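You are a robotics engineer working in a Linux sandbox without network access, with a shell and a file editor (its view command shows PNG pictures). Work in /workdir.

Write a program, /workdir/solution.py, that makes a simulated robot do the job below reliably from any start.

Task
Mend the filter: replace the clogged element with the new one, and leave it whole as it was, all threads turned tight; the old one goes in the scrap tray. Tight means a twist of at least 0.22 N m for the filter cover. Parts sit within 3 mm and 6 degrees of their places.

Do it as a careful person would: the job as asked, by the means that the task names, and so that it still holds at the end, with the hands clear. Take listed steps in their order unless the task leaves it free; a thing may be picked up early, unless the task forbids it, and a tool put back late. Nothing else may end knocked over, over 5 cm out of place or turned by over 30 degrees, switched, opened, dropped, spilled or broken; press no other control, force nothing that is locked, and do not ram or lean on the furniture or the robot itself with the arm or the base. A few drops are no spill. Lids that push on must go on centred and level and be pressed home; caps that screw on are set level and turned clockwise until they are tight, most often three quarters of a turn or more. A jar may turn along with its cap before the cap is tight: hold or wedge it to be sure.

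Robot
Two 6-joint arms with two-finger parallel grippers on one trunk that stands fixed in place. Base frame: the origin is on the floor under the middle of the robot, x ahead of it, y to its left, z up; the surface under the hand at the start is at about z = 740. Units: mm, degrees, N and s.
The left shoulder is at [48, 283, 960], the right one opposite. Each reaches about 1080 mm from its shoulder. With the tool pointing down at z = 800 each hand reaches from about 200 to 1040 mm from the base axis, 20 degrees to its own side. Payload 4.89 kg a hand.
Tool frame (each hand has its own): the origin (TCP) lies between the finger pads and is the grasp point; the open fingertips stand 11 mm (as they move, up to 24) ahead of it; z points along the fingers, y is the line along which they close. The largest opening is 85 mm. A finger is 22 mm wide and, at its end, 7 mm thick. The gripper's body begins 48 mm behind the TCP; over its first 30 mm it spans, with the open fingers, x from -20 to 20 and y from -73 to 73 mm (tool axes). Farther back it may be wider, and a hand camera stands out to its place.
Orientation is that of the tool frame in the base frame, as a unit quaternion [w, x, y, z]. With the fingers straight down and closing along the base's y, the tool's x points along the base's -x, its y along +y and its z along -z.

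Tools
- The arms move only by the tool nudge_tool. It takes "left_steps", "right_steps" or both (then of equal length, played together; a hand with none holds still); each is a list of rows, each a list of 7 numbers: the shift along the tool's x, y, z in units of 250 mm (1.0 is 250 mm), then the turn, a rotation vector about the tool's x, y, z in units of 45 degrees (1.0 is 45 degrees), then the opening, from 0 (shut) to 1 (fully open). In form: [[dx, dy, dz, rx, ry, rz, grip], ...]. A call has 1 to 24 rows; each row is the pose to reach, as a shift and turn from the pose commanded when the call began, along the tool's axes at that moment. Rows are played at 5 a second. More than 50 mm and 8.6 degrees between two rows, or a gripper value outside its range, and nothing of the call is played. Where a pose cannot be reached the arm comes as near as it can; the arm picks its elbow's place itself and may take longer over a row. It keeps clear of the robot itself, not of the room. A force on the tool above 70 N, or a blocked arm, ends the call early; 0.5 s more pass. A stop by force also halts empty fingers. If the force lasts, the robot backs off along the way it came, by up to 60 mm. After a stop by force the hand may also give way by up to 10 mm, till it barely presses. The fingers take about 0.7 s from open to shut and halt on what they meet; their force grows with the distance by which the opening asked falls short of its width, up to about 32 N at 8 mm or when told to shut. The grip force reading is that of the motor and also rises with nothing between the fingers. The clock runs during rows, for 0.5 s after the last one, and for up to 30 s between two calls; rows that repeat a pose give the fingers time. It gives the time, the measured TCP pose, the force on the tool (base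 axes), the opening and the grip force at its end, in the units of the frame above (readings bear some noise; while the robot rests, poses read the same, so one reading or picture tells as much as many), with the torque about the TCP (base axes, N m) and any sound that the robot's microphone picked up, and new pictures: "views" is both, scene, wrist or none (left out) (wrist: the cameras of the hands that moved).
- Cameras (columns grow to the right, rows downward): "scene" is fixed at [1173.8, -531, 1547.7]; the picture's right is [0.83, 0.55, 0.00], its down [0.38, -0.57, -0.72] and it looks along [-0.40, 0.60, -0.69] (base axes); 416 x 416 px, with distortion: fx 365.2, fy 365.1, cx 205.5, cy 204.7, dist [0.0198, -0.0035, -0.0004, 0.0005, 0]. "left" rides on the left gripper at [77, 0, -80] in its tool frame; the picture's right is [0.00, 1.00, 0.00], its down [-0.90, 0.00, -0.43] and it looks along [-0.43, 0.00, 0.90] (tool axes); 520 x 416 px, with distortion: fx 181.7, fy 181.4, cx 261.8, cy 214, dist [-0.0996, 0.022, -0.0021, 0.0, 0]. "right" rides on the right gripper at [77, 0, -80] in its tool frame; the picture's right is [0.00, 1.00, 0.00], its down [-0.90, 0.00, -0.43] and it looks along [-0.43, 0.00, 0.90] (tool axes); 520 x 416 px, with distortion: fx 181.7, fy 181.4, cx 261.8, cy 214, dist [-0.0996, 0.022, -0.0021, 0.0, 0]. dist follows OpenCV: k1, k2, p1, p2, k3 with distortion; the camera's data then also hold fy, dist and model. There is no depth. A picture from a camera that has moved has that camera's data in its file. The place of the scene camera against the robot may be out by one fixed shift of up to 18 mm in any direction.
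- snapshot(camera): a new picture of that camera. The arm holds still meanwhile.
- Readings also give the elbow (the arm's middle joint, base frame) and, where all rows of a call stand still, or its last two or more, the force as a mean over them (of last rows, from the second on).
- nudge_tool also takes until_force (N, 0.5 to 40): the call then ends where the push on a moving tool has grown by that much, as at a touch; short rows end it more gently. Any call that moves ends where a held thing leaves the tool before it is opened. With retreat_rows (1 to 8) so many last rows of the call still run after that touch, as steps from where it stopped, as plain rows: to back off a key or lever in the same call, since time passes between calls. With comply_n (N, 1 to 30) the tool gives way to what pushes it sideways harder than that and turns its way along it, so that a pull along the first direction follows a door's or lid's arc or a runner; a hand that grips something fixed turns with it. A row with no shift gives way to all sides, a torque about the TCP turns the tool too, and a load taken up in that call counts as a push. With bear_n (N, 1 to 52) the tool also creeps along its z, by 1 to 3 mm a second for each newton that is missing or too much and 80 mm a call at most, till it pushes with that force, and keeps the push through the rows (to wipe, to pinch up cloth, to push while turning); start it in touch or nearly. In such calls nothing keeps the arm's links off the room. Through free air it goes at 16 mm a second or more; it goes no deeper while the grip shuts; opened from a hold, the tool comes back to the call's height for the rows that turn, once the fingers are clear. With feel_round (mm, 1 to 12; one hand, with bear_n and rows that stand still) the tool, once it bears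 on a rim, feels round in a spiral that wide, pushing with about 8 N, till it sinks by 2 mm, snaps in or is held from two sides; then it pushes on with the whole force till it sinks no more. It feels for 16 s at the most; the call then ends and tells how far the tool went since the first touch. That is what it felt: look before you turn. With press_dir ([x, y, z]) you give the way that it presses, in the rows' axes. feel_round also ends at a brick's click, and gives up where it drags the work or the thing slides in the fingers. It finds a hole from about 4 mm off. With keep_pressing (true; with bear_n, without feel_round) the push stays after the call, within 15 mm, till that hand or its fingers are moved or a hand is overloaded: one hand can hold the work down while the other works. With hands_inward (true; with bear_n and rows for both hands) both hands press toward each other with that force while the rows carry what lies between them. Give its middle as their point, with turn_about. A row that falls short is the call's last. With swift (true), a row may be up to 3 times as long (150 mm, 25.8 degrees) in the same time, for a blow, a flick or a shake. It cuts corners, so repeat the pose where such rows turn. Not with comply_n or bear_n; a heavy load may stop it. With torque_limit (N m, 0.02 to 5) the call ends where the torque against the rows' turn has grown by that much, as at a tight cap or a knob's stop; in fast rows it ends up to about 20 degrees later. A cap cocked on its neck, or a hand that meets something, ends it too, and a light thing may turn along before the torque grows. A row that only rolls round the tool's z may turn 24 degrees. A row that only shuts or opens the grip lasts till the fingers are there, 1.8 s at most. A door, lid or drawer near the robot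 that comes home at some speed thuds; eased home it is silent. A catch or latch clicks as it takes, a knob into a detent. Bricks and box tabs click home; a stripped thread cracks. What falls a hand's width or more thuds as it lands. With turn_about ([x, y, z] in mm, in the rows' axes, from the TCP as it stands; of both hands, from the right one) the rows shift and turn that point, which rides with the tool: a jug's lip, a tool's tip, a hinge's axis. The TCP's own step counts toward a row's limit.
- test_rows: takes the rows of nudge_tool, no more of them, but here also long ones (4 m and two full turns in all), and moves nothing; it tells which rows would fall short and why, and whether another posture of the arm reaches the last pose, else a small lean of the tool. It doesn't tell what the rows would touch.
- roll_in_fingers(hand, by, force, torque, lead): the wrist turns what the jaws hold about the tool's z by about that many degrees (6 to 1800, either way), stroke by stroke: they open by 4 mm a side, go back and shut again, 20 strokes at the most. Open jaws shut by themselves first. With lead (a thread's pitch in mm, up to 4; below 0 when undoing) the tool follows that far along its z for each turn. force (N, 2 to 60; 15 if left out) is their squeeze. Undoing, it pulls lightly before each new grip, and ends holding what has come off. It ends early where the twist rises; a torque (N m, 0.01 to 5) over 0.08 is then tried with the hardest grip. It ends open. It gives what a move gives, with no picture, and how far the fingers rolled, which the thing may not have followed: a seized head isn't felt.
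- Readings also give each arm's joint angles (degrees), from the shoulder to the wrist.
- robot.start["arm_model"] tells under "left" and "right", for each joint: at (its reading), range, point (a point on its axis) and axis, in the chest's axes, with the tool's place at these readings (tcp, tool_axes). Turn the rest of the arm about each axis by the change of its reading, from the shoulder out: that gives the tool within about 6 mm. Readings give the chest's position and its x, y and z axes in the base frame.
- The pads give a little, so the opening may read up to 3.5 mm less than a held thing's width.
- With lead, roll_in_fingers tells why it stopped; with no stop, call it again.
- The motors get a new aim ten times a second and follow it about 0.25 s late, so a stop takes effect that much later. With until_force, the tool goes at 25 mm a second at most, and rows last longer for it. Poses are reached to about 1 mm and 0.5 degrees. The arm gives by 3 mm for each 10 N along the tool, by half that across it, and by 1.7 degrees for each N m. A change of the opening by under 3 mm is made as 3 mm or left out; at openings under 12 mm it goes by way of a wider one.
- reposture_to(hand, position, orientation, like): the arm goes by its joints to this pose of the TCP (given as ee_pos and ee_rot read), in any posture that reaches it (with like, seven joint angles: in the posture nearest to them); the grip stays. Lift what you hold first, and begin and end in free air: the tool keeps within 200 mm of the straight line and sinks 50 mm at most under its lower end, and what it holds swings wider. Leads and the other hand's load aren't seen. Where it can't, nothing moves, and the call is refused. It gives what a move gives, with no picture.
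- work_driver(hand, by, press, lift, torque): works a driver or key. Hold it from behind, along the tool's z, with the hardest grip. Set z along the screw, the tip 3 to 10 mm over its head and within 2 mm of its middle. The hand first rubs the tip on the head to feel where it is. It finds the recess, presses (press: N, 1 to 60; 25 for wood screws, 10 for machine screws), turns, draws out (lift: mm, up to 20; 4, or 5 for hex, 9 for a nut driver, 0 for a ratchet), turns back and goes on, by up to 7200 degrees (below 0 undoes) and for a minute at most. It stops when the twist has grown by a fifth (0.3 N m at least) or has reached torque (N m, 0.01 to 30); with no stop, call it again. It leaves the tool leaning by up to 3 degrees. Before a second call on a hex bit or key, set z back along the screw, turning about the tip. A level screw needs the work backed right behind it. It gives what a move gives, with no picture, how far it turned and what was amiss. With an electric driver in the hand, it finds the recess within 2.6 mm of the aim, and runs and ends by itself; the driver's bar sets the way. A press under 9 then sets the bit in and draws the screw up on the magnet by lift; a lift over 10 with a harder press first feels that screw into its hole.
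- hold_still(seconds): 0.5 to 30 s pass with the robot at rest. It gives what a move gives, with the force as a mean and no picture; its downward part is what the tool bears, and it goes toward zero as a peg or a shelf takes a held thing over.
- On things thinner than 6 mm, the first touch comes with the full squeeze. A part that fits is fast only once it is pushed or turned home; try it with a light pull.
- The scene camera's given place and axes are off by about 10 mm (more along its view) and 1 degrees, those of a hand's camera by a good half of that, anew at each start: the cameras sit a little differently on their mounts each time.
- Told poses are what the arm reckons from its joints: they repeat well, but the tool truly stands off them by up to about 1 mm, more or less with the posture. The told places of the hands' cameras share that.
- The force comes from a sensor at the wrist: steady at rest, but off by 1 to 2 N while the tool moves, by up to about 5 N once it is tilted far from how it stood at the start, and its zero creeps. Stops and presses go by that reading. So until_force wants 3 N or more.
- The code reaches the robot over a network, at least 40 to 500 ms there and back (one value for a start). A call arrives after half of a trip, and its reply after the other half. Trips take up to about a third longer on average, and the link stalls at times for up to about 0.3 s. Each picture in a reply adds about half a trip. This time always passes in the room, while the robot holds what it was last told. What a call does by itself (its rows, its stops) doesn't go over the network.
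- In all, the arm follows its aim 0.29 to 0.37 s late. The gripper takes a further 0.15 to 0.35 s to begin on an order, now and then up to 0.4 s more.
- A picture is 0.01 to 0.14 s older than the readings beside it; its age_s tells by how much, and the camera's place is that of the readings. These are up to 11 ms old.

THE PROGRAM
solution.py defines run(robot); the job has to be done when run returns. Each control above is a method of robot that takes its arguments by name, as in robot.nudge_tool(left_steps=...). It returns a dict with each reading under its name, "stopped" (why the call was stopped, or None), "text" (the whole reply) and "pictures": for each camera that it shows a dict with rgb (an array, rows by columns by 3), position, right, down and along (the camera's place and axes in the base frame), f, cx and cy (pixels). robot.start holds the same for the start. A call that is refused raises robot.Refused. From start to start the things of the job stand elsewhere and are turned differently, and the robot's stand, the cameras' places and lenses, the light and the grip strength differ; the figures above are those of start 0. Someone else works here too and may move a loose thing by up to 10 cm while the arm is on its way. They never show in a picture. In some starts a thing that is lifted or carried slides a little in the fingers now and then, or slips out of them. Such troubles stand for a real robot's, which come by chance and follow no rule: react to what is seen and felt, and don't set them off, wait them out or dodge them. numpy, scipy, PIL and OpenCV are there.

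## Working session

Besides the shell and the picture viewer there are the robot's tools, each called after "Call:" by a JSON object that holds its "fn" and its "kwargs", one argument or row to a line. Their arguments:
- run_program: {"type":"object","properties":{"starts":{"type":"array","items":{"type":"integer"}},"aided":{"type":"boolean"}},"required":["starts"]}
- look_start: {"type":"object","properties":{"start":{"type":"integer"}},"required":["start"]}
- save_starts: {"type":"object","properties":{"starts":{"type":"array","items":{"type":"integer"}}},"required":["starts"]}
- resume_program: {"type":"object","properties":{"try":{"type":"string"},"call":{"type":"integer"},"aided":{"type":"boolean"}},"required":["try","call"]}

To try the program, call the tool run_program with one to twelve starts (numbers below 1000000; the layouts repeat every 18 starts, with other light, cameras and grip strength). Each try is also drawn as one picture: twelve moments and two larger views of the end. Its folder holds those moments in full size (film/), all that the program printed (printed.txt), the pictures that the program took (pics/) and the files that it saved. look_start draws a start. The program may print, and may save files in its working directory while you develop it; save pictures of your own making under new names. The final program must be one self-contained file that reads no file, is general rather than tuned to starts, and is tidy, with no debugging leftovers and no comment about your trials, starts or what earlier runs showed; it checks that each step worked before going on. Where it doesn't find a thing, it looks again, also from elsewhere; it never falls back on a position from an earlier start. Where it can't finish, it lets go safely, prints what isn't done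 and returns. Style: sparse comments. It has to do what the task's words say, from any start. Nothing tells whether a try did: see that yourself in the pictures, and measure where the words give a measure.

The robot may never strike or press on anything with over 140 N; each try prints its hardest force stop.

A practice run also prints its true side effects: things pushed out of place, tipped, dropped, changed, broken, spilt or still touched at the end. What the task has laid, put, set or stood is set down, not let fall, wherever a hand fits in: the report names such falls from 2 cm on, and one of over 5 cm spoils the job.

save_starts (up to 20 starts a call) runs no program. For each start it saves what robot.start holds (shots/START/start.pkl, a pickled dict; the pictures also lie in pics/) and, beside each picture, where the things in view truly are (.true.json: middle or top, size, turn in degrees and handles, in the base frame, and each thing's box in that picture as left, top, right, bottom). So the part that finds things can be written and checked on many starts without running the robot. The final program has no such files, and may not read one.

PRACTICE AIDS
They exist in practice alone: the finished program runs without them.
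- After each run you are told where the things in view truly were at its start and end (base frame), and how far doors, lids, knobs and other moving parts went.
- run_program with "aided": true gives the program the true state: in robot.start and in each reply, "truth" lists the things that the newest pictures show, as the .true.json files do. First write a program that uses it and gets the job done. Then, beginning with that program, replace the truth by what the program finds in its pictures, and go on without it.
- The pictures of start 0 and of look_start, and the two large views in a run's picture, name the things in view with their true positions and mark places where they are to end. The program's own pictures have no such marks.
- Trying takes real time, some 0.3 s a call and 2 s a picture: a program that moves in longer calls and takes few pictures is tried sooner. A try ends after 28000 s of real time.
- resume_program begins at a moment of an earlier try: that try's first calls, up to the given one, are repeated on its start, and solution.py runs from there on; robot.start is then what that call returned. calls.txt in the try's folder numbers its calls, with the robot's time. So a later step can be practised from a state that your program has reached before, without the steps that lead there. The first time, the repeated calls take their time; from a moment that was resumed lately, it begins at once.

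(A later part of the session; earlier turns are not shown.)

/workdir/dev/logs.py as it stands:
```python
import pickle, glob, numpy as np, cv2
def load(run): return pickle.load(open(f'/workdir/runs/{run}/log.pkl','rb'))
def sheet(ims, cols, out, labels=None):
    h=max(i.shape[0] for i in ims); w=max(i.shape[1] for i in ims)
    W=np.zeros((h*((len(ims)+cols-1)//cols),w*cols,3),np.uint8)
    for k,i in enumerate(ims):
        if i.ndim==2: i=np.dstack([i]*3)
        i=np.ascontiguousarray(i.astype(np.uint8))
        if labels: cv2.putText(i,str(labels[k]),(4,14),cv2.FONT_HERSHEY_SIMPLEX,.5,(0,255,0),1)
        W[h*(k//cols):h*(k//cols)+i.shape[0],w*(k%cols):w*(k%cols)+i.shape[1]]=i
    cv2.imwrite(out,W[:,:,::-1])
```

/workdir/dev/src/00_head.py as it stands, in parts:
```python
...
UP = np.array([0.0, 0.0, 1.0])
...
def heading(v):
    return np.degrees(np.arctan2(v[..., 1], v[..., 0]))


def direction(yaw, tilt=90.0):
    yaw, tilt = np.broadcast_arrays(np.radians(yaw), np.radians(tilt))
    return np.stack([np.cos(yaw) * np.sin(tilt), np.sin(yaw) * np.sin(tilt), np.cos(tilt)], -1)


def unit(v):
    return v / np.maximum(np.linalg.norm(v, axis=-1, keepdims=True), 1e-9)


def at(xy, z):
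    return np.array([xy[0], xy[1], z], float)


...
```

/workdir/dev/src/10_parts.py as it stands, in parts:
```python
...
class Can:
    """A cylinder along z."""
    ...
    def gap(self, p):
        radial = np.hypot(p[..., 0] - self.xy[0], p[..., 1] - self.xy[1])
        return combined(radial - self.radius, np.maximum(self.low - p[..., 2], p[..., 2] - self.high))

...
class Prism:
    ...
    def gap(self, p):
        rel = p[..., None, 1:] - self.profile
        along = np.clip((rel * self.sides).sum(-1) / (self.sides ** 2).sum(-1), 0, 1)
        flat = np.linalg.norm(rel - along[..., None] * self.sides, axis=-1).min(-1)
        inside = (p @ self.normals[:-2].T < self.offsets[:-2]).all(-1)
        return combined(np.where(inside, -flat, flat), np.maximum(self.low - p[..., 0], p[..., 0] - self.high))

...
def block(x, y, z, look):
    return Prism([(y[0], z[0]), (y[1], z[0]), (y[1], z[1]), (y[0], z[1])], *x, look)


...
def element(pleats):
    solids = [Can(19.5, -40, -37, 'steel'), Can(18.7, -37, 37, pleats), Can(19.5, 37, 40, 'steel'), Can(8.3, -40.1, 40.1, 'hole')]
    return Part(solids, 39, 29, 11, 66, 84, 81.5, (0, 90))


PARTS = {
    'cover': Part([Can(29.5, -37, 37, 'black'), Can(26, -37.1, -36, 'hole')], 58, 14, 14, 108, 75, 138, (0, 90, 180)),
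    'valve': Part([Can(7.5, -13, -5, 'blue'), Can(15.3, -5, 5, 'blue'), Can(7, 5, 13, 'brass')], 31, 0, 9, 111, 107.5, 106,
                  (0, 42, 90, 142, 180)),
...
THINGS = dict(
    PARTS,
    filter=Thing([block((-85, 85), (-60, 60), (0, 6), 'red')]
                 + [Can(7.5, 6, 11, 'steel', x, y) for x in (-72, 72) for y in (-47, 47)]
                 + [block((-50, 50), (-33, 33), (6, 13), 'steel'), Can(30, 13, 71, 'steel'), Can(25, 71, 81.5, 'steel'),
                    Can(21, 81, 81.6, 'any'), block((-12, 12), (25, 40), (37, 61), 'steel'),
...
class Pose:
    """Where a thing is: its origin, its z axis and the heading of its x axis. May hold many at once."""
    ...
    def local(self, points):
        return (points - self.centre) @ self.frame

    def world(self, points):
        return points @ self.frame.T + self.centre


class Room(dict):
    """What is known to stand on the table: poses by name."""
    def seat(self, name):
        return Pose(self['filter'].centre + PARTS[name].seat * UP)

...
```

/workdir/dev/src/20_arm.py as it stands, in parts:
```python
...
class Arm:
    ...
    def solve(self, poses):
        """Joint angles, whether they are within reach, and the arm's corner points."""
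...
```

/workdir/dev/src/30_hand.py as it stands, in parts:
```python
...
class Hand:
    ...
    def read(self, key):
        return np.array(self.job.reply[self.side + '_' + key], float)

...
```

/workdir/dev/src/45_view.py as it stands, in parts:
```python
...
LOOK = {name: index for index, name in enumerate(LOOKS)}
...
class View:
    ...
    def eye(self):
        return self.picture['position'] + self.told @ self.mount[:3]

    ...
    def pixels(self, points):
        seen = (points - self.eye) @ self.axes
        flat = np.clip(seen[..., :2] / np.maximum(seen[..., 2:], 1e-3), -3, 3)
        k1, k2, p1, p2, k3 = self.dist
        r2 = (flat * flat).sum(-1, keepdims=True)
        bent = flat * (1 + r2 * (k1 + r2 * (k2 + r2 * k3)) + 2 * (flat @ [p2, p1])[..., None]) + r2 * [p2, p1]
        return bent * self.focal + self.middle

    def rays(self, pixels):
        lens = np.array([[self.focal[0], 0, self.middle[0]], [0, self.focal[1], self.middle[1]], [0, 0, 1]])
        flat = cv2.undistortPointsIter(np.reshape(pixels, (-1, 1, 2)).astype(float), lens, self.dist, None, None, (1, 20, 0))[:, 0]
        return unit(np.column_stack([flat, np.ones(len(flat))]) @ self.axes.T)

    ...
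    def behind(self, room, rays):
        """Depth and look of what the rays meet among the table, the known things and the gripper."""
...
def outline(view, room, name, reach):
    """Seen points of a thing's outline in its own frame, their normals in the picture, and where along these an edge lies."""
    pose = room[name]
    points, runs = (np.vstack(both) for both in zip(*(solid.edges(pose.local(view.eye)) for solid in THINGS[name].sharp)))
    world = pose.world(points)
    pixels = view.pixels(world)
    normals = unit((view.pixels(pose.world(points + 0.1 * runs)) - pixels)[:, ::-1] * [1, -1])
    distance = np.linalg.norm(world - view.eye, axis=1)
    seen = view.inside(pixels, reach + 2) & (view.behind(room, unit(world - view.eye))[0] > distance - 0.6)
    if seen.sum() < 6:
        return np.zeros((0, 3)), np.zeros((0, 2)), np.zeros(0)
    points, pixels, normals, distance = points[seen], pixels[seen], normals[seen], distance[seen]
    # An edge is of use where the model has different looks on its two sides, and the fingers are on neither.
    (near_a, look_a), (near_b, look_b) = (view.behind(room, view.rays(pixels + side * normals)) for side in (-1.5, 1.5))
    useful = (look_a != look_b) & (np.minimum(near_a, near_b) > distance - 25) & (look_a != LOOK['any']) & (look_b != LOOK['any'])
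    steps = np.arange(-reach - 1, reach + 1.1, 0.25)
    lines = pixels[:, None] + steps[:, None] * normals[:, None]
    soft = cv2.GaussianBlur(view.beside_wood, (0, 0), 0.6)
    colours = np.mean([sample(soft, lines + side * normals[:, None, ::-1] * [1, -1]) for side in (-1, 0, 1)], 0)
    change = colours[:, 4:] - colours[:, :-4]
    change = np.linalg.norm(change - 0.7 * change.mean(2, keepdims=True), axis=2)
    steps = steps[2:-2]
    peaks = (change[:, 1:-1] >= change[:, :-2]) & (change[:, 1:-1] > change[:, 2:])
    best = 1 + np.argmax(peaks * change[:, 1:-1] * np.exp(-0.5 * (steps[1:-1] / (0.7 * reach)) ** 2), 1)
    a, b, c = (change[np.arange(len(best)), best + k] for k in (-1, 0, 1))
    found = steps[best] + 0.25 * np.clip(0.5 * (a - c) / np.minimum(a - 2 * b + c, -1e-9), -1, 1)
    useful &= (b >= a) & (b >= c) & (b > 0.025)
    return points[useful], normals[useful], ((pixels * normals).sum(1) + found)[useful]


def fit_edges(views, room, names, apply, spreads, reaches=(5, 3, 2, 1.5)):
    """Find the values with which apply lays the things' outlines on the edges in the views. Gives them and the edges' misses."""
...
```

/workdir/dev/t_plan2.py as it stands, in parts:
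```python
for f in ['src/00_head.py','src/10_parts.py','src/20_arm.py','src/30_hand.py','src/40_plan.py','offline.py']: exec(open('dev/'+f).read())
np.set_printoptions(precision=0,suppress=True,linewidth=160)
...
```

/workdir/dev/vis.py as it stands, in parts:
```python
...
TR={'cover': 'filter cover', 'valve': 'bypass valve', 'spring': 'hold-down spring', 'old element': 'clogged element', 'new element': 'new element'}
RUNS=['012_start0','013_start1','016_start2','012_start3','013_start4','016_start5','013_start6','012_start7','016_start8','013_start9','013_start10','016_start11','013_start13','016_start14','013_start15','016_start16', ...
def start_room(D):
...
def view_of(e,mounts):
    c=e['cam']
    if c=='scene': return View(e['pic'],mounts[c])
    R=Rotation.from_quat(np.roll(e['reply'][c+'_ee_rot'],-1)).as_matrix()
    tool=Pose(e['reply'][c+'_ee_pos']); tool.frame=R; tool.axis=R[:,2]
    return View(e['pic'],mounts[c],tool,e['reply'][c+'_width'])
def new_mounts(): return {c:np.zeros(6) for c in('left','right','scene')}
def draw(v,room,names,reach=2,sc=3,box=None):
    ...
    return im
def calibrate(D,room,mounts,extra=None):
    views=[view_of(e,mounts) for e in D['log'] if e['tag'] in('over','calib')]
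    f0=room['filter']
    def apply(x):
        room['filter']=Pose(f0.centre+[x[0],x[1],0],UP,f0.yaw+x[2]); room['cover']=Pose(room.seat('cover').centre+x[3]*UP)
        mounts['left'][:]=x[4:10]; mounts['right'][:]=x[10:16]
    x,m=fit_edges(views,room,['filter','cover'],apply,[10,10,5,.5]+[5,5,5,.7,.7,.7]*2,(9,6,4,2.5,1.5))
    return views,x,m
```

View /workdir/pics/m.png

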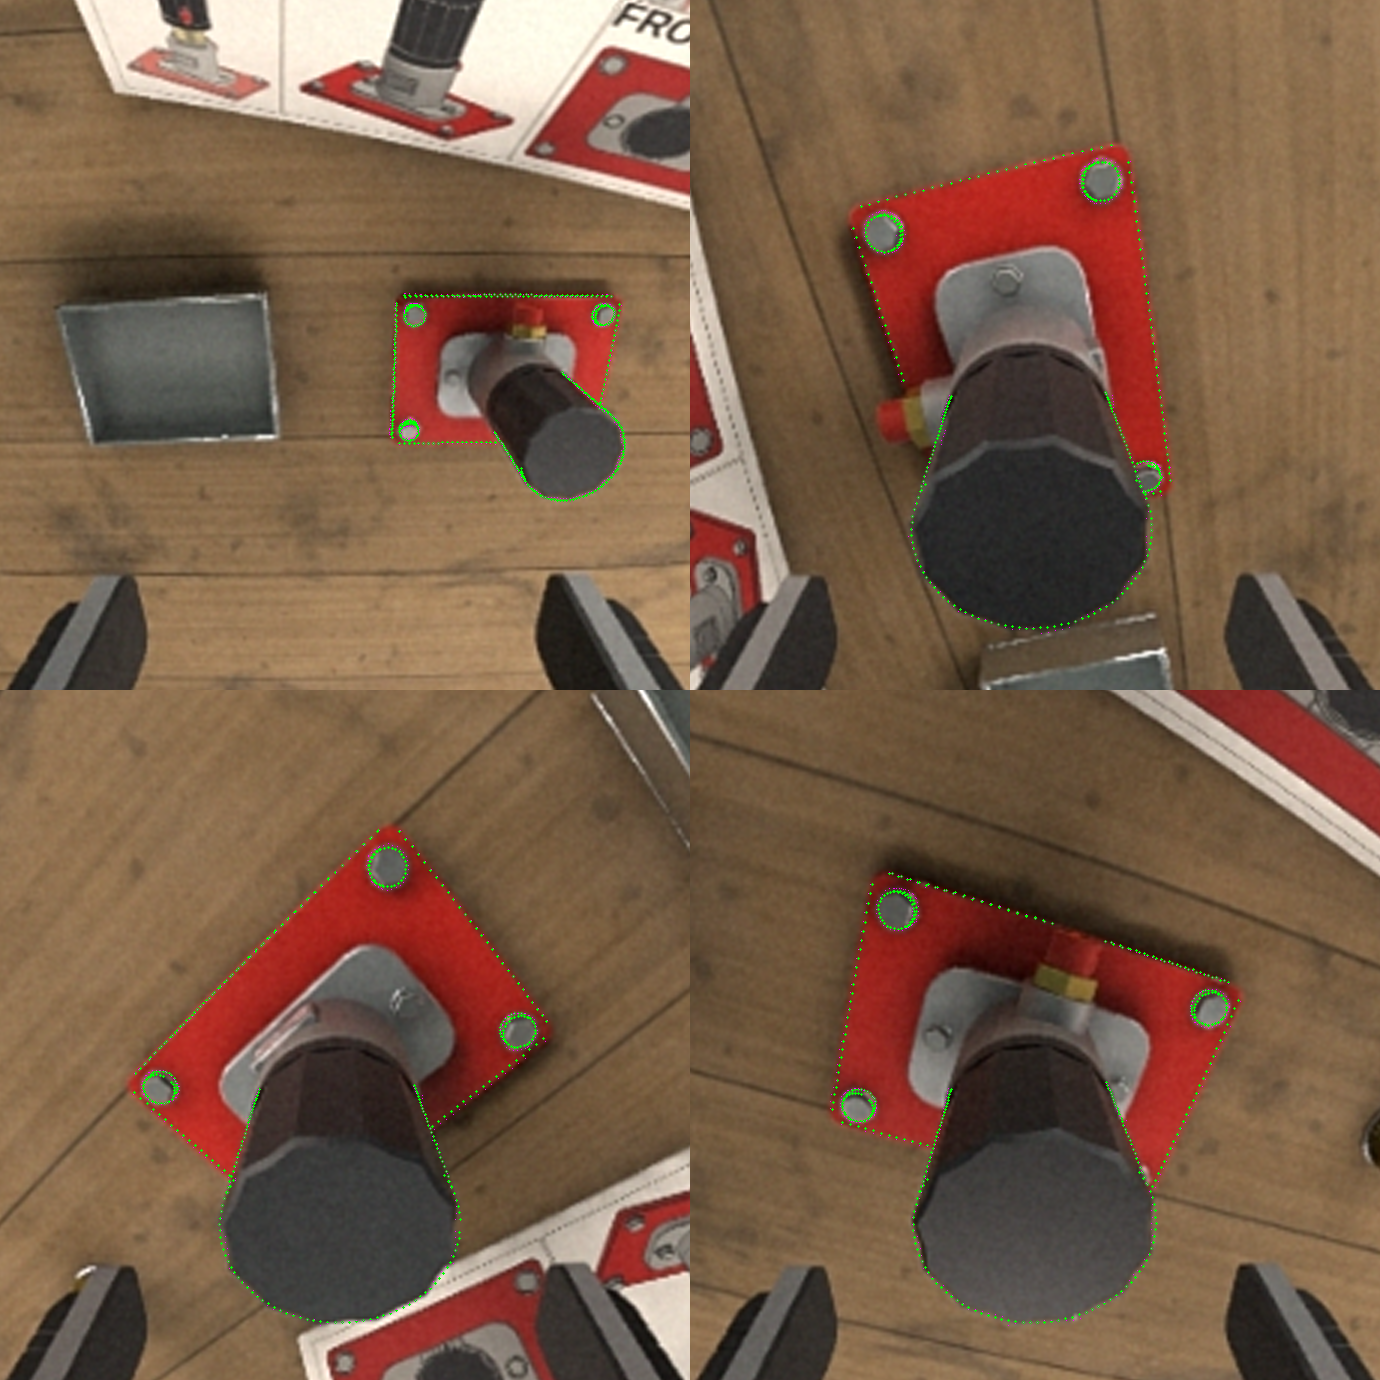

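```bash
cd /workdir/dev && python - <<'E'
import re
s=open('src/45_view.py').read()
s=s.replace("for side in (-1.5, 1.5))\n    useful = (look_a != look_b) & (np.minimum(near_a, near_b) > distance - 25) & (look_a != LOOK['any']) & (look_b != LOOK['any'])",
"for side in (-0.15, 0.15))\n    useful = (look_a != look_b) & (look_a != LOOK['any']) & (look_b != LOOK['any'])")
s=s.replace("distance - 0.6)","distance - 0.3)")
open('src/45_view.py','w').write(s)
s=open('src/10_parts.py').read()
s=s.replace("[Can(7.5, 6, 11, 'steel', x, y) for","[Can(9, 6, 7.5, 'steel', x, y) for")
s=s.replace("+ [block((-50, 50), (-33, 33)","+ [Can(7, 7.5, 12, 'steel', x, y) for x in (-72, 72) for y in (-47, 47)]\n                 + [block((-50, 50), (-33, 33)")
s=s.replace("sharp=5","sharp=9")
s=s.replace("Can(29.5, -37, 37, 'black'), Can(26","Can(29.5, -37, 35.5, 'black'), Can(28, 35.5, 37, 'black'), Can(26")
open('src/10_parts.py','w').write(s)
E
cat > t_dims.py <<'E'
from vis import *
# joint fit of model dimensions
def groups(name,P):
    """(key, displacement field) list"""
    out=[]
    for i,s in enumerate(THINGS[name].sharp):
        on=np.abs(s.gap(P))<1e-3
        if isinstance(s,Can):
            rad=np.hypot(*(P[:,:2]-s.xy).T); on&=np.abs(rad-s.radius)<1e-3
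            key=(name.split()[-1],s.radius,s.low,s.high)
            d=np.zeros_like(P); d[:,:2]=unit(P[:,:2]-s.xy); out.append((key+('r',),d*on[:,None]))
            for z in (s.low,s.high): out.append((key+('z%g'%z,),np.outer(on&(np.abs(P[:,2]-z)<1e-3),UP)))
            if s.xy.any():
                out.append((('bolt','x'),np.outer(on,[np.sign(s.xy[0]),0,0]))); out.append((('bolt','y'),np.outer(on,[0,np.sign(s.xy[1]),0])))
        else:
            out.append((('plate','x'),np.outer(on*(np.abs(P[:,0])>s.high-1e-3)*np.sign(P[:,0]),[1,0,0])))
            out.append((('plate','y'),np.outer(on*(np.abs(P[:,1])>s.profile[1,0]-1e-3)*np.sign(P[:,1]),[0,1,0])))
            out.append((('plate','top'),np.outer(on*(P[:,2]>1),UP)))
    return out
KEYS={}; blocks=[]
for r in RUNS:
    D=load(r); room=start_room(D); mounts=new_mounts(); new0=room['new element']
    calibrate(D,room,mounts); f0=room['filter']
    main=[e for e in D['log'] if e['tag']=='see:cover'][0]['cam']; m0=mounts[main].copy()
    items=[];first=set()
    for e in D['log']:
        if e['cam']!=main: continue
        if e['tag'] in('over','calib'): items.append((view_of(e,mounts),['filter','cover','new element'],['filter','cover','new element']))
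        elif e['tag'] in('see:valve','see:old element') and e['tag'] not in first:
            first.add(e['tag']); n=e['tag'][4:]
            if np.abs(np.array(e['truth'][TR[n]]['centre'])-room.seat(n).centre).max()>2: continue
            items.append((view_of(e,mounts),['filter',n],['filter','old element']+['valve','spring']*(n=='valve')))
    def apply(x):
        room['filter']=Pose(f0.centre+x[:3],UP,f0.yaw+x[3]); mounts[main][:]=m0+x[4:10]
        for n in ('cover','valve','spring','old element'): room[n]=room.seat(n)
        room['new element']=Pose(new0.centre+[x[10],x[11],x[2]])
    x=np.zeros(12); sp=np.array([10,10,.7,5,5,5,5,.7,.7,.7,5,5.])
    for reach in (4,2.5,1.5,1.5):
        apply(x); F=[(v,n,*outline(v,Room({k:room[k] for k in pres+['tray','leaflet']}),n,reach)) for v,ns,pres in items for n in ns]
        def mis(x):
            apply(x); return np.concatenate([(v.pixels(room[n].world(P))*N).sum(1)-e for v,n,P,N,e in F])
        for _ in range(3):
            now=mis(x); J=np.column_stack([(mis(x+1e-2*s)-now)/1e-2 for s in np.eye(12)]); w=1/(1+(now/.5)**2)
            x=x-np.linalg.solve((J.T*w)@J+np.diag(4/sp**2),(J.T*w)@now+4*x/sp**2)
    now=mis(x); cols={}; k=0; own={}
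    for v,n,P,N,e in F:
        base=(v.pixels(room[n].world(P))*N).sum(1)
        for key,d in groups(n,P):
            KEYS.setdefault(key,len(KEYS)); cols.setdefault(key,np.zeros(len(now)))[k:k+len(P)]+=((v.pixels(room[n].world(P+.01*d))*N).sum(1)-base)/.01
        own.setdefault(n,[]).extend(now[k:k+len(P)]); k+=len(P)
    print(r,main,x[:3],mounts[main],{n[:3]:round(float(np.median(np.abs(a))),2) for n,a in own.items() if len(a)})
    blocks.append((now,J,cols,x,sp))
n=len(KEYS); H=np.eye(n)*30; g=np.zeros(n); cnt=np.zeros(n)
for now,J,cols,x,sp in blocks:
    K=np.zeros((len(now),n))
    for key,c in cols.items(): K[:,KEYS[key]]=c
    w=1/(1+(now/.6)**2); A=(J.T*w)@J+np.diag(4/sp**2); B=(J.T*w)@K; cnt+=(np.abs(K)>1e-6).sum(0)
    H+=(K.T*w)@K-B.T@np.linalg.solve(A,B); g+=(K.T*w)@now-B.T@np.linalg.solve(A,(J.T*w)@now+4*x/sp**2)
d=-np.linalg.solve(H,g)
for key,i in KEYS.items():
    if cnt[i]>30: print(key,'%.2f'%d[i],int(cnt[i]))
E
python t_dims.py
```

```text
012_start0 left [-0.14 -0.16 -0.  ] [ 0.24  3.86  6.36 -0.11  0.18  0.19] {'fil': 0.25, 'cov': 0.48, 'new': 0.38, 'val': 0.21}
013_start1 left [-0.1   0.06  0.  ] [ 9.13  4.75  6.68  0.27  0.69 -0.58] {'fil': 0.24, 'cov': 0.41, 'new': 0.46, 'val': 0.55}
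016_start2 left [ 0.35 -0.06 -0.01] [  3.31  -1.66 -11.81  -0.41   0.38  -0.47] {'fil': 0.23, 'cov': 0.47, 'new': 0.4, 'val': 0.42, 'old': 0.18}
012_start3 left [-0.02 -0.01 -0.01] [-4.7  -4.35  1.25  0.21  0.58 -0.33] {'fil': 0.23, 'cov': 0.38, 'new': 0.47, 'val': 0.29}
013_start4 left [-0.12 -0.03 -0.  ] [  1.35   2.82 -11.07   0.28  -0.6    0.19] {'fil': 0.26, 'cov': 0.34, 'new': 0.47, 'val': 0.47}
016_start5 left [ 0.19  0.08 -0.01] [-0.49  1.34 -1.79  0.1   0.24 -0.59] {'fil': 0.23, 'cov': 0.4, 'new': 0.52, 'val': 0.39, 'old': 0.19}
013_start6 left [-0.11 -0.25 -0.01] [ 1.02 -0.84  5.47  0.12  0.17  0.4 ] {'fil': 0.28, 'cov': 0.45, 'new': 0.62, 'val': 0.52}
012_start7 right [-0.14 -0.1   0.01] [  2.56  -1.63 -12.59  -0.36   0.11   0.56] {'fil': 0.22, 'cov': 0.44, 'new': 0.44, 'val': 0.52, 'old': 0.26}
016_start8 left [ 0.21 -0.2  -0.01] [ 2.04 -2.44 -0.27  0.72  0.12 -0.6 ] {'fil': 0.26, 'cov': 0.37, 'new': 0.44, 'val': 0.28, 'old': 0.29}
013_start9 right [-0.1  -0.06 -0.01] [-2.53 -5.83  1.34  0.06  0.62  0.4 ] {'fil': 0.25, 'cov': 0.3, 'new': 0.36, 'val': 0.41, 'old': 0.23}
013_start10 left [ 0.12  0.05 -0.01] [-1.26 -0.36 -3.24  0.43  0.27 -0.24] {'fil': 0.23, 'cov': 0.41, 'new': 0.47, 'val': 0.38}
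016_start11 left [ 0.12  0.07 -0.02] [-3.67 -3.13  0.42  0.13 -0.03 -0.16] {'fil': 0.22, 'cov': 0.43, 'new': 0.47, 'val': 0.48, 'old': 0.16}
013_start13 left [-0.03 -0.14 -0.01] [ 2.57 -0.89  6.1   0.63 -0.49 -0.08] {'fil': 0.25, 'cov': 0.34, 'new': 0.51, 'val': 0.47}
016_start14 left [0.02 0.07 0.01] [-0.1   4.68  1.03 -0.19  0.81 -0.22] {'fil': 0.24, 'cov': 0.42, 'new': 0.48, 'val': 0.48, 'old': 0.25}
013_start15 right [ 0.08 -0.15 -0.01] [-3.16  3.26  0.27 -0.    0.26  0.06] {'fil': 0.25, 'cov': 0.37, 'new': 0.46, 'val': 0.5, 'old': 0.36}
016_start16 left [0.23 0.15 0.01] [  2.95   6.85 -14.     0.22   0.21  -0.08] {'fil': 0.24, 'cov': 0.36, 'new': 0.54, 'val': 0.35, 'old': 0.2}
013_start17 left [-0.08 -0.03 -0.  ] [-0.89 -3.52 -7.64 -0.19  0.7   0.05] {'fil': 0.22, 'cov': 0.3, 'new': 0.4, 'val': 0.42}
('plate', 'x') 0.06 4487
('plate', 'y') 0.03 5835
('plate', 'top') 0.76 12492
('filter', 9, 6, 7.5, 'r') -0.14 11968
('filter', 9, 6, 7.5, 'z6') 0.06 5017
('filter', 9, 6, 7.5, 'z7.5') 0.04 6951
('bolt', 'x') 0.10 13415
('bolt', 'y') 0.03 13407
('filter', 7, 7.5, 12, 'r') -0.04 1457
('filter', 7, 7.5, 12, 'z12') -0.13 1455
('cover', 29.5, -37, 35.5, 'r') -0.04 10332
('cover', 29.5, -37, 35.5, 'z-37') 0.23 2577
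('cover', 29.5, -37, 35.5, 'z35.5') -0.90 3995
('cover', 28, 35.5, 37, 'r') -0.42 689
('cover', 28, 35.5, 37, 'z37') -0.34 689
('element', 19.5, -40, -37, 'r') 0.01 2872
('element', 19.5, -40, -37, 'z-40') -0.09 2059
('element', 19.5, -40, -37, 'z-37') -0.02 813
('element', 18.7, -37, 37, 'r') 0.14 4996
('element', 18.7, -37, 37, 'z-37') 1.07 2025
('element', 19.5, 37, 40, 'r') 0.16 5171
('element', 19.5, 37, 40, 'z37') 0.18 2249
('element', 19.5, 37, 40, 'z40') -0.65 2922
('element', 8.3, -40.1, 40.1, 'r') 0.16 2131
('element', 8.3, -40.1, 40.1, 'z40.1') -0.76 2131
('valve', 15.3, -5, 5, 'r') 0.27 830
('valve', 15.3, -5, 5, 'z-5') 0.22 447
('valve', 15.3, -5, 5, 'z5') 0.15 284
```

```bash
cd /workdir/dev && python - <<'E'
s=open('src/10_parts.py').read()
s=s.replace("Can(29.5, -37, 35.5, 'black'), Can(28, 35.5, 37, 'black')","Can(29.5, -37, 35, 'black'), Can(27.7, 35, 37, 'black')")
s=s.replace("(0, 6), 'red')]","(0, 6.5), 'red')]").replace("Can(9, 6, 7.5,","Can(8.9, 6.5, 8,").replace("Can(7, 7.5, 12,","Can(7, 8, 12.3,").replace("(6, 13), 'steel')","(6.5, 13), 'steel')")
s=s.replace("Can(15.3, -5","Can(15.5, -5").replace("Can(18.7, -37","Can(18.8, -37").replace("Can(8.3, -40.1","Can(8.5, -40.1")
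open('src/10_parts.py','w').write(s)
s=open('vis.py').read()
s=s[:s.index('def calibrate')]+'''def calibrate(D,room,mounts,main=None):
    f0=room['filter']; out={}
    main=main or [e for e in D['log'] if e['tag']=='see:cover'][0]['cam']
    for side in sorted(('left','right'),key=lambda s:s==main):
        views=[view_of(e,mounts) for e in D['log'] if e['tag'] in('over','calib') and e['cam']==side]
        def apply(x):
            room['filter']=Pose(f0.centre+[x[0],x[1],0],UP,f0.yaw+x[2]); room['cover']=room.seat('cover')
            mounts[side][:]=x[3:]
        x,m=fit_edges(views,room,['filter','cover'],apply,[10,10,5,5,5,9,.7,.7,.7],(9,6,4,2.5,1.5))
    return views,x,m,main
'''
open('vis.py','w').write(s)
E
cat > t_acc.py <<'E'
from vis import *
M={}; S={}
for r in RUNS:
    D=load(r); room=start_room(D); mounts=new_mounts()
    views,x,m,main=calibrate(D,room,mounts); M[r]=mounts; M[r]['filter']=room['filter'].centre
    del room['cover'], room['new element']; line=f'{r} {x[:2]}'; first=set()
    for e in D['log']:
        k,_,n=e['tag'].partition(':')
        if k not in('see','held') or e['cam']!=main or TR[n] not in e['truth']: continue
        t=e['truth'][TR[n]]; v=view_of(e,mounts)
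        if t['tilt']>1 or v.tool.axis[2]>-.999: continue
        R=Room(room); c=np.array(t['centre'])
        for o in TR:
            if TR[o] in e['truth'] and o!=n and (n,o) in (('valve','spring'),('valve','old element'),('valve','new element')): R[o]=Pose(e['truth'][TR[o]]['centre'])
        def apply(y):
            R[n]=Pose(c+[y[0],y[1],0])
            if n=='valve': R['spring']=Pose(R[n].centre+16*UP)
        y,m=fit_edges([v],R,[n],apply,[9,9],(4,2.5,1.5))
        seated=np.linalg.norm(c[:2]-room['filter'].centre[:2])<3
        if seated and k=='see' and n not in first and n!='new element':
            first.add(n); d=(R[n].centre-room['filter'].centre)@v.tool.frame; S.setdefault('seat '+n,[]).append(d[:2])
        if k=='held': d=v.tool.local(R[n].centre); S.setdefault('held '+n,[]).append([d[0]-v.tool.local(c)[0],d[1]]); line+=f' {n[:3]} y{d[1]:.2f}'
        if k=='see': last=R[n].centre
        if k=='held': S.setdefault('see-held '+n,[]).append(((last-R[n].centre)@v.tool.frame)[:2])
    print(line)
for k,a in sorted(S.items()): a=np.array(a); print(k,len(a),'mean',a.mean(0),'sd',a.std(0),'max',np.abs(a-a.mean(0)).max(0))
pickle.dump(M,open('/workdir/dev/mounts.pkl','wb'))
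E
python t_acc.py
```

```text
012_start0 [-0.76  1.25] cov y-0.04 val y0.14 new y-0.23 val y-0.09 cov y0.25
013_start1 [-0.18 -0.41] cov y0.15 val y1.41 new y0.02
016_start2 [-0.14  0.06] new y-0.43 cov y0.18 val y0.11 old y-0.12
012_start3 [0.07 0.65] cov y0.40 val y0.38 new y0.71 val y0.25 cov y0.42
013_start4 [-0.42  0.56] cov y-0.03 val y-0.47 new y-0.80
016_start5 [ 0.99 -0.23] new y-0.03 cov y-0.07 val y-0.16 old y-0.24
013_start6 [-0.67 -0.44] cov y-0.79 val y-0.49 new y-0.59
012_start7 [ 0.49 -0.62] cov y-0.35 val y-0.70 old y-0.81
016_start8 [ 0.26 -0.8 ] new y-0.85 cov y-0.60 val y-0.87 old y-0.98
013_start9 [-0.12  0.15] cov y-1.05 val y-0.48 old y-0.80 new y-0.60 val y-0.36 cov y-0.41
013_start10 [ 0.56 -0.25] cov y-0.58 val y-0.30 new y-0.08 val y-0.41 cov y-0.55
016_start11 [0.47 0.11] new y1.08 cov y0.06 val y0.42 old y0.18
013_start13 [-0.2  -0.12] cov y-1.12 val y-1.07 new y-0.06 val y-0.98 cov y-0.60
016_start14 [0.69 0.38] new y-0.84 cov y-0.36 val y-0.52 old y-0.75
013_start15 [-0.42  0.27] cov y-0.20 val y0.05 old y-0.11 new y-0.11 val y0.39 cov y-0.37
016_start16 [0.86 0.7 ] new y0.23 cov y0.46 val y0.50 old y0.54
013_start17 [ 0.48 -0.29] cov y-0.77 val y0.60 new y-0.50 val y-0.63 cov y-0.92
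held cover 24 mean [ 0.26 -0.29] sd [0.54 0.46] max [1.33 0.84]
held new element 16 mean [-0.86 -0.19] sd [0.62 0.53] max [1.15 1.27]
held old element 9 mean [-0.71 -0.34] sd [0.42 0.49] max [0.63 0.88]
held valve 24 mean [-0.38 -0.13] sd [0.82 0.57] max [1.97 1.55]
seat cover 17 mean [ 0.28 -0.25] sd [0.34 0.36] max [0.68 0.69]
seat old element 9 mean [0.1  0.03] sd [0.38 0.39] max [0.81 0.58]
seat valve 17 mean [-0.47 -0.01] sd [0.46 0.41] max [0.84 0.8 ]
see-held cover 24 mean [0.03 0.3 ] sd [0.36 0.56] max [0.74 1.46]
see-held new element 16 mean [0.48 0.44] sd [0.26 0.57] max [0.59 1.25]
see-held old element 9 mean [0.38 0.45] sd [0.55 0.46] max [1.06 0.82]
see-held valve 24 mean [0.03 0.14] sd [0.83 0.78] max [2.64 2.01]
```

```bash
cd /workdir/dev && cat > t_acc2.py <<'E'
from vis import *
# look at per-view filter position after calibration (tool-frame offsets)
for r in ['013_start13','016_start8','013_start9','012_start3','016_start16']:
    D=load(r); room=start_room(D); mounts=new_mounts()
    views,x,m,main=calibrate(D,room,mounts); f0=room['filter']; print(r,x)
    for e in D['log'][:16]:
        if e['cam']!=main or e['tag'] not in('over','calib','see:cover','held:cover'): continue
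        if np.linalg.norm(np.array(e['truth']['filter cover']['centre'][:2])-f0.centre[:2])>4: continue
        v=view_of(e,mounts); R=Room(room); zc=e['truth']['filter cover']['centre'][2]; out=[]
        def ap(y): R['filter']=Pose(f0.centre+[y[0],y[1],0],UP,f0.yaw+y[2])
        y,m=fit_edges([v],R,['filter'],ap,[9,9,2],(2.5,1.5))
        def ap(y): R['cover']=Pose(at(f0.centre[:2]+y,zc))
        c,m=fit_edges([v],R,['cover'],ap,[9,9],(2.5,1.5))
        print('  ',e['tag'],'yaw %.0f'%heading(v.tool.frame[:,1]),'plate',at(y,0)@v.tool.frame[:,:2],'%.2f'%y[2],'cover',at(c,0)@v.tool.frame[:,:2],'tcp-axis',v.tool.local(R['cover'].centre)[:2], e['reply'][main+'_wrist_force'])
E
python t_acc2.py
```

```text
013_start13 [-0.2  -0.12  0.25  2.47 -1.09  6.13  0.58 -0.48 -0.07]
   over yaw 90 plate [-0.29  0.11] -0.04 cover [0.44 0.29] tcp-axis [ -59.05 -130.53] [-0.1, -0.1, -0.5]
   calib yaw -45 plate [ 0.11 -0.24] 0.00 cover [-0.04 -0.03] tcp-axis [-0.66  0.06] [0.0, -0.1, 0.0]
   calib yaw -165 plate [ 0.16 -0.01] -0.08 cover [0.08 0.12] tcp-axis [-0.07  0.09] [-0.4, -0.1, 0.1]
   calib yaw 75 plate [-0.2   0.17] 0.08 cover [-0.04 -0.09] tcp-axis [-0.12  0.27] [-0.3, 0.2, 0.0]
   see:cover yaw 75 plate [0.06 0.01] -0.11 cover [ 0.52 -0.41] tcp-axis [ 1.23 -0.11] [0.3, 0.5, -0.6]
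   held:cover yaw 75 plate [-0.19 -0.08] -0.05 cover [ 0.77 -0.8 ] tcp-axis [ 1.42 -1.1 ] [-0.1, 0.1, -0.3]
016_start8 [ 0.26 -0.8  -0.06  2.05 -3.17 -0.63  0.51  0.1  -0.33]
   over yaw 90 plate [-0.36 -0.12] 0.18 cover [0.32 0.08] tcp-axis [ -59.64 -132.12] [0.2, -0.6, 0.1]
   calib yaw -47 plate [ 0.01 -0.04] -0.04 cover [-0.05 -0.02] tcp-axis [0.13 0.25] [-0.6, -0.5, 0.3]
   calib yaw -167 plate [0.07 0.02] -0.01 cover [-0.  0.] tcp-axis [ 1.02 -0.34] [-0.1, -0.7, -0.5]
   calib yaw 73 plate [-0.08  0.09] 0.01 cover [ 0.04 -0.01] tcp-axis [-1.12 -0.46] [-0.3, -0.5, -0.6]
   see:cover yaw 88 plate [-0.32  0.13] 0.01 cover [ 0.21 -0.34] tcp-axis [-0.06 -1.66] [-0.9, -0.1, 0.2]
   held:cover yaw 88 plate [-0.44  0.26] 0.06 cover [ 0.47 -0.32] tcp-axis [ 0.16 -0.63] [-0.4, -0.7, 0.5]
013_start9 [-0.12  0.15 -0.05 -2.31 -5.89  1.1   0.03  0.56  0.33]
   over yaw 90 plate [0.03 0.04] -0.26 cover [ 0.42 -0.76] tcp-axis [-57.71 130.78] [0.5, 0.1, -0.8]
   calib yaw -12 plate [0.1  0.09] 0.03 cover [ 0.06 -0.01] tcp-axis [0.25 0.71] [0.2, 0.4, 0.4]
   calib yaw -132 plate [-0.01  0.19] 0.03 cover [-0.03 -0.04] tcp-axis [-0.23  0.04] [0.2, 0.2, 0.3]
   calib yaw 107 plate [-0.12 -0.03] 0.02 cover [-0.06  0.05] tcp-axis [0.22 0.3 ] [0.5, 0.3, 0.0]
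   see:cover yaw 93 plate [-0.1   0.08] 0.03 cover [ 0.36 -0.11] tcp-axis [0.33 0.68] [0.2, -0.1, -0.5]
   held:cover yaw 93 plate [-0.32 -0.35] -0.01 cover [ 0.36 -0.66] tcp-axis [ 0.28 -1.05] [0.4, 0.1, -0.5]
012_start3 [ 0.07  0.65  0.21 -4.58 -4.78  1.16  0.1   0.53 -0.14]
   over yaw 90 plate [-0.05 -0.03] -0.20 cover [0.67 0.46] tcp-axis [ -59.4 -129.6] [-0.3, 0.4, -0.4]
   calib yaw -45 plate [ 0.   -0.06] 0.04 cover [-0.24  0.17] tcp-axis [ 0.35 -0.54] [-0.4, -0.3, 0.0]
   calib yaw -165 plate [-0.03 -0.11] 0.01 cover [-0.03  0.05] tcp-axis [-0.42 -0.5 ] [-0.3, -0.4, -0.9]
   calib yaw 75 plate [0.04 0.01] -0.04 cover [-0.02  0.03] tcp-axis [-0.54  0.71] [-0.2, 0.1, -0.1]
   see:cover yaw 75 plate [-0.01  0.32] -0.03 cover [0.28 0.04] tcp-axis [0.82 0.85] [-0.3, 0.2, -0.7]
   held:cover yaw 75 plate [-0.12  0.32] -0.01 cover [0.62 0.01] tcp-axis [0.29 0.44] [-0.5, -0.2, 0.3]
016_start16 [  0.86   0.7    0.3    2.99   6.65 -14.48   0.16   0.19  -0.  ]
   over yaw 90 plate [-0.4  -0.37] 0.14 cover [0.5 0.4] tcp-axis [ -63.56 -128.87] [-0.2, -0.2, 0.0]
   calib yaw -50 plate [-0.05  0.09] 0.04 cover [-0.11 -0.05] tcp-axis [ 0.85 -1.21] [0.0, -0.1, 0.5]
   calib yaw -170 plate [ 0.04 -0.05] -0.05 cover [-0.08 -0.13] tcp-axis [-0.71 -1.02] [-0.2, 0.0, -0.1]
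   calib yaw 71 plate [0.11 0.04] 0.01 cover [-0.    0.06] tcp-axis [-0.46  1.02] [0.2, 0.0, -0.3]
   see:cover yaw 71 plate [0.48 0.34] -0.02 cover [ 0.64 -0.25] tcp-axis [-0.57  0.99] [0.3, 0.5, 0.3]
   held:cover yaw 71 plate [0.12 0.26] -0.01 cover [ 0.77 -0.34] tcp-axis [0.31 0.45] [0.8, -0.6, 0.4]
```

```bash
cd /workdir/dev && cat > t_zoom.py <<'E'
from vis import *
M=pickle.load(open('mounts.pkl','rb')); ims=[]
for r,tags in (('013_start9',['carried:new element','carried:valve','carried:cover']),('013_start17',['carried:new element','carried:valve','held:valve'])):
    D=load(r); room=start_room(D); mounts=M[r]; room['filter']=Pose(mounts['filter'],UP,90); del room['cover'],room['new element']
    for tag in tags:
        e=[e for e in D['log'] if e['tag']==tag][-1]; n=tag.split(':')[1]; v=view_of(e,mounts); R=Room(room)
        c=v.tool.world(e['load'][0][1])
        if n!='new element': R['new element']=R.seat('new element')
        def apply(y):
            R[n]=Pose(c+v.tool.frame@y[:3],UP+v.tool.frame[:,0]*np.radians(y[3]))
            if n=='valve': R['spring']=Pose(R[n].centre+16*R[n].axis,R[n].axis)
        y,m=fit_edges([v],R,[n],apply,[3,2,3,3],(4,2.5,1.5)); print(r,tag,y,len(m),np.median(np.abs(m)))
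        u=v.pixels(R[n].centre+(0 if n=='valve' else 14)*UP).astype(int); h={'valve':43,'new element':65,'cover':87}[n]
        ims.append(draw(v,R,[n],sc=260//h,box=(u[0]-h,u[1]-h+8,u[0]+h,u[1]+h+8)))
sheet(ims,3,'/workdir/pics/m.png')
E
python t_zoom.py
```

```text
013_start9 carried:new element [-1.15  0.04  0.82 -0.53] 151 0.30303618458714254
013_start9 carried:valve [-0.89 -0.21  0.06 -0.18] 33 0.2828594747515467
013_start9 carried:cover [ 0.56 -0.65  0.3   0.1 ] 104 0.239102633595337
013_start17 carried:new element [ 1.06 -0.75 -1.61 -0.6 ] 161 0.32417906613380865
013_start17 carried:valve [-0.82 -0.4  -0.53 -0.06] 32 0.2802471556757098
013_start17 held:valve [-0.92 -0.57 -0.41 -0.01] 31 0.21224584792418
```

View /workdir/pics/m.png

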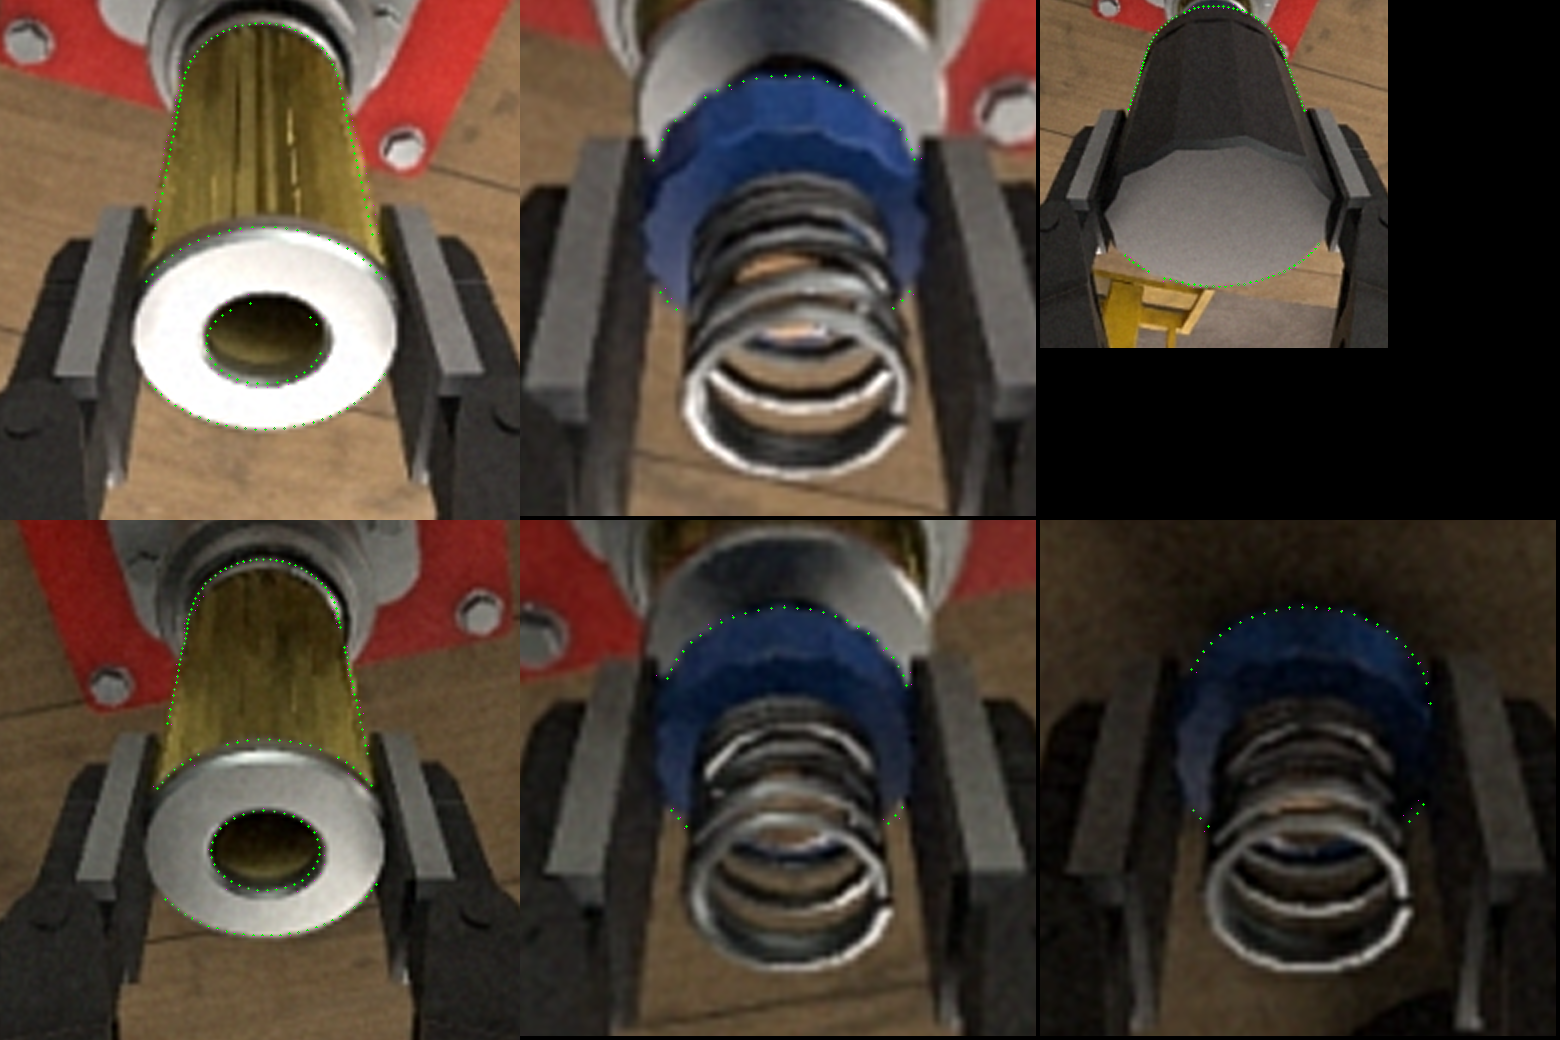

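```bash
cd /workdir/dev && grep -h carried ../runs/01[123]*/printed.txt | sort | uniq -c | sort -k3 | awk '{$1="";print}' | tr '\n' ';'; echo; cat > t_looks.py <<'E'
from vis import *
M=pickle.load(open('mounts.pkl','rb')); S={}; names=list(LOOKS)
def true_pose(t,v=None):
    return Pose(t['centre'],direction(t['yaw'],t['tilt']))
for r in RUNS:
    D=load(r); room=start_room(D); mounts=M[r]; room['filter']=Pose(mounts['filter'],UP,90)
    for e in D['log']:
        if e['cam']=='scene' or e['tag'].startswith(('held','carried','tray')): continue
        v=view_of(e,mounts); R=Room(room); skip=[]
        for n in TR:
            R.pop(n,None)
            if TR[n] in e['truth']:
                t=e['truth'][TR[n]]
                if t['tilt']<2: R[n]=Pose(t['centre'])
                else: skip.append(t)
        px=np.stack(np.meshgrid(np.arange(0,520,2),np.arange(0,416,2)),-1); rays=v.rays(px)
        d,l=v.behind(R,rays); P=v.eye+rays*d[:,None]
        ok=(np.abs(P[:,1]-room['filter'].centre[1])<400)&(P[:,0]<1000)&(room['leaflet'].local(P)[:,1]<140)
        for t in skip:
            rel=np.array(t['centre'])-v.eye; dist=np.linalg.norm(np.cross(rays,rel),axis=1); ok&=dist>max(t['size'])*.7
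            if 'spring' in t['name']: S.setdefault('wire-lying',[]).append(v.tones[::2,::2].reshape(-1,3)[dist<9])
            if 'cover' in t['name']: S.setdefault('black-lying',[]).append(v.tones[::2,::2].reshape(-1,3)[dist<24])
            if 'new' in t['name']: S.setdefault('paper-lying',[]).append(v.tones[::2,::2].reshape(-1,3)[dist<15])
            if 'clogged' in t['name']: S.setdefault('sludge-lying',[]).append(v.tones[::2,::2].reshape(-1,3)[dist<15])
        l=l.reshape(208,260); T=v.tones[::2,::2]
        for k in np.unique(l):
            m=(cv2.erode((l==k).astype(np.uint8),np.ones((2,2) if names[k] in('brass','hole') else (3,3),np.uint8))>0)&ok.reshape(l.shape)
            a=T[m]; S.setdefault(names[k],[]).append(a[::max(1,len(a)//300)])
S={k:np.vstack(a) for k,a in S.items()}
for k,a in S.items():
    q=np.percentile(a,[3,16,50,84,97],axis=0); print('%-13s'%k,'u',q[:,0],'v',q[:,1],'l',q[:,2])
ims=[]
for k,a in S.items():
    H=[]
    for i,j,rg in((0,1,[[-1,1.8],[-1,1.8]]),(2,1,[[-2.6,1.4],[-1,1.8]])):
        h=np.histogram2d(a[:,i],a[:,j],bins=150,range=rg)[0].T[::-1]; h=np.log1p(h); h=h/h.max()*255; h[96]=np.maximum(h[96],60); h[:,53 if i==0 else 97]+=40; H.append(np.clip(h,0,255))
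    ims.append(np.hstack(H))
sheet(ims,5,'/workdir/pics/m.png',list(S))
E
python t_looks.py
```

```text
 carried [ 0. 0. -0.3] 2; carried [ 0.1 0. -0.2] 0; carried [ 0.1 0. -0.3] 0; carried [ 0.2 -0. 0. ] 0; carried [ 0.3 -0. -0.2] 0; carried [ 0.4 0. -0.3] 0; carried [ 0.4 0. -0.4] 0; carried [ 0.5 -0. -0.3] 0; carried [ 0.6 0. -0.1] 0; carried [ 0.7 -0. 0. ] 1; carried [-0.1 0. 0.1] 2; carried [-0.1 0. 0.2] 0; carried [-0.1 -0. -0.7] 0; carried [-0.4 0. 0.3] 0; carried [-0.4 0. 0.4] 0; carried [-0.4 0. -0.3] 1; carried [-0.4 -0. 0.1] 0; carried [-0.4 -0. -0.5] 0; carried [-0.5 -0. -0.1] 1; carried [-0.6 -0. 0.7] 0; carried [-0.9 0. 0.3] 0; carried [-0.9 0. -0.3] 1; carried [0.1 0. 0.7] 1; carried [0.4 0. 0.2] 1; carried [1. 0. 0.5] 0;
wood          u [-0.02 -0.01  0.01  0.02  0.05] v [-0.08 -0.04 -0.01  0.01  0.04] l [-0.54 -0.15  0.04  0.17  0.29]
red           u [0.56 0.96 1.17 1.3  1.4 ] v [-0.03  0.02  0.07  0.12  0.19] l [-1.09 -0.65 -0.36 -0.19  0.01]
brass         u [-0.17 -0.12 -0.05  0.3   1.07] v [-0.48 -0.38 -0.13  0.19  0.32] l [-0.86 -0.57 -0.3   0.06  0.48]
steel         u [-0.2  -0.19 -0.16 -0.08  0.03] v [0.2  0.27 0.31 0.34 0.36] l [-0.51 -0.22  0.1   0.41  0.75]
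metal         u [-0.24 -0.23 -0.2  -0.1  -0.03] v [0.04 0.19 0.3  0.33 0.34] l [-0.69 -0.4  -0.16  0.06  0.3 ]
black         u [-0.18 -0.17 -0.14 -0.03  0.08] v [0.04 0.18 0.3  0.33 0.35] l [-1.36 -0.94 -0.57 -0.28 -0.05]
paper         u [-0.09 -0.06  0.02  0.15  0.28] v [-0.74 -0.63 -0.47 -0.34 -0.28] l [-1.44 -1.18 -0.75 -0.16  0.11]
hole          u [-0.19 -0.14 -0.02  0.1   0.21] v [-0.7  -0.55 -0.14  0.16  0.32] l [-2.37 -2.11 -1.38 -0.49  0.16]
print         u [-0.16 -0.14 -0.13  0.55  0.96] v [0.13 0.18 0.27 0.29 0.31] l [-0.57 -0.2   0.58  0.87  0.97]
any           u [-0.21 -0.16 -0.12 -0.04  0.02] v [-0.01  0.1   0.24  0.3   0.34] l [-1.54 -1.06 -0.6   0.01  0.41]
blue          u [-0.43 -0.41 -0.38 -0.34 -0.29] v [0.88 0.99 1.08 1.14 1.18] l [-0.63 -0.36 -0.04  0.19  0.31]
sludge        u [-0.09  0.    0.08  0.16  0.23] v [-0.22 -0.14 -0.05  0.05  0.17] l [-2.31 -2.13 -1.81 -1.41 -1.03]
wire          u [-0.19 -0.17 -0.13 -0.04  0.13] v [-0.21  0.11  0.28  0.35  0.41] l [-0.91 -0.55 -0.15  0.25  0.58]
black-lying   u [-0.19 -0.17 -0.15 -0.11 -0.03] v [0.08 0.24 0.31 0.33 0.35] l [-1.58 -0.89 -0.63 -0.16  0.18]
wire-lying    u [-0.19 -0.16 -0.13 -0.08 -0.01] v [0.05 0.18 0.26 0.31 0.34] l [-0.94 -0.57 -0.21  0.14  0.4 ]
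sludge-lying  u [-0.02  0.02  0.08  0.16  0.21] v [-0.14 -0.08 -0.02  0.06  0.15] l [-2.37 -2.25 -2.06 -1.88 -1.71]
paper-lying   u [-0.07 -0.05 -0.04 -0.02 -0.  ] v [-0.54 -0.47 -0.4  -0.35 -0.3 ] l [-0.77 -0.58 -0.34 -0.09  0.07]
```

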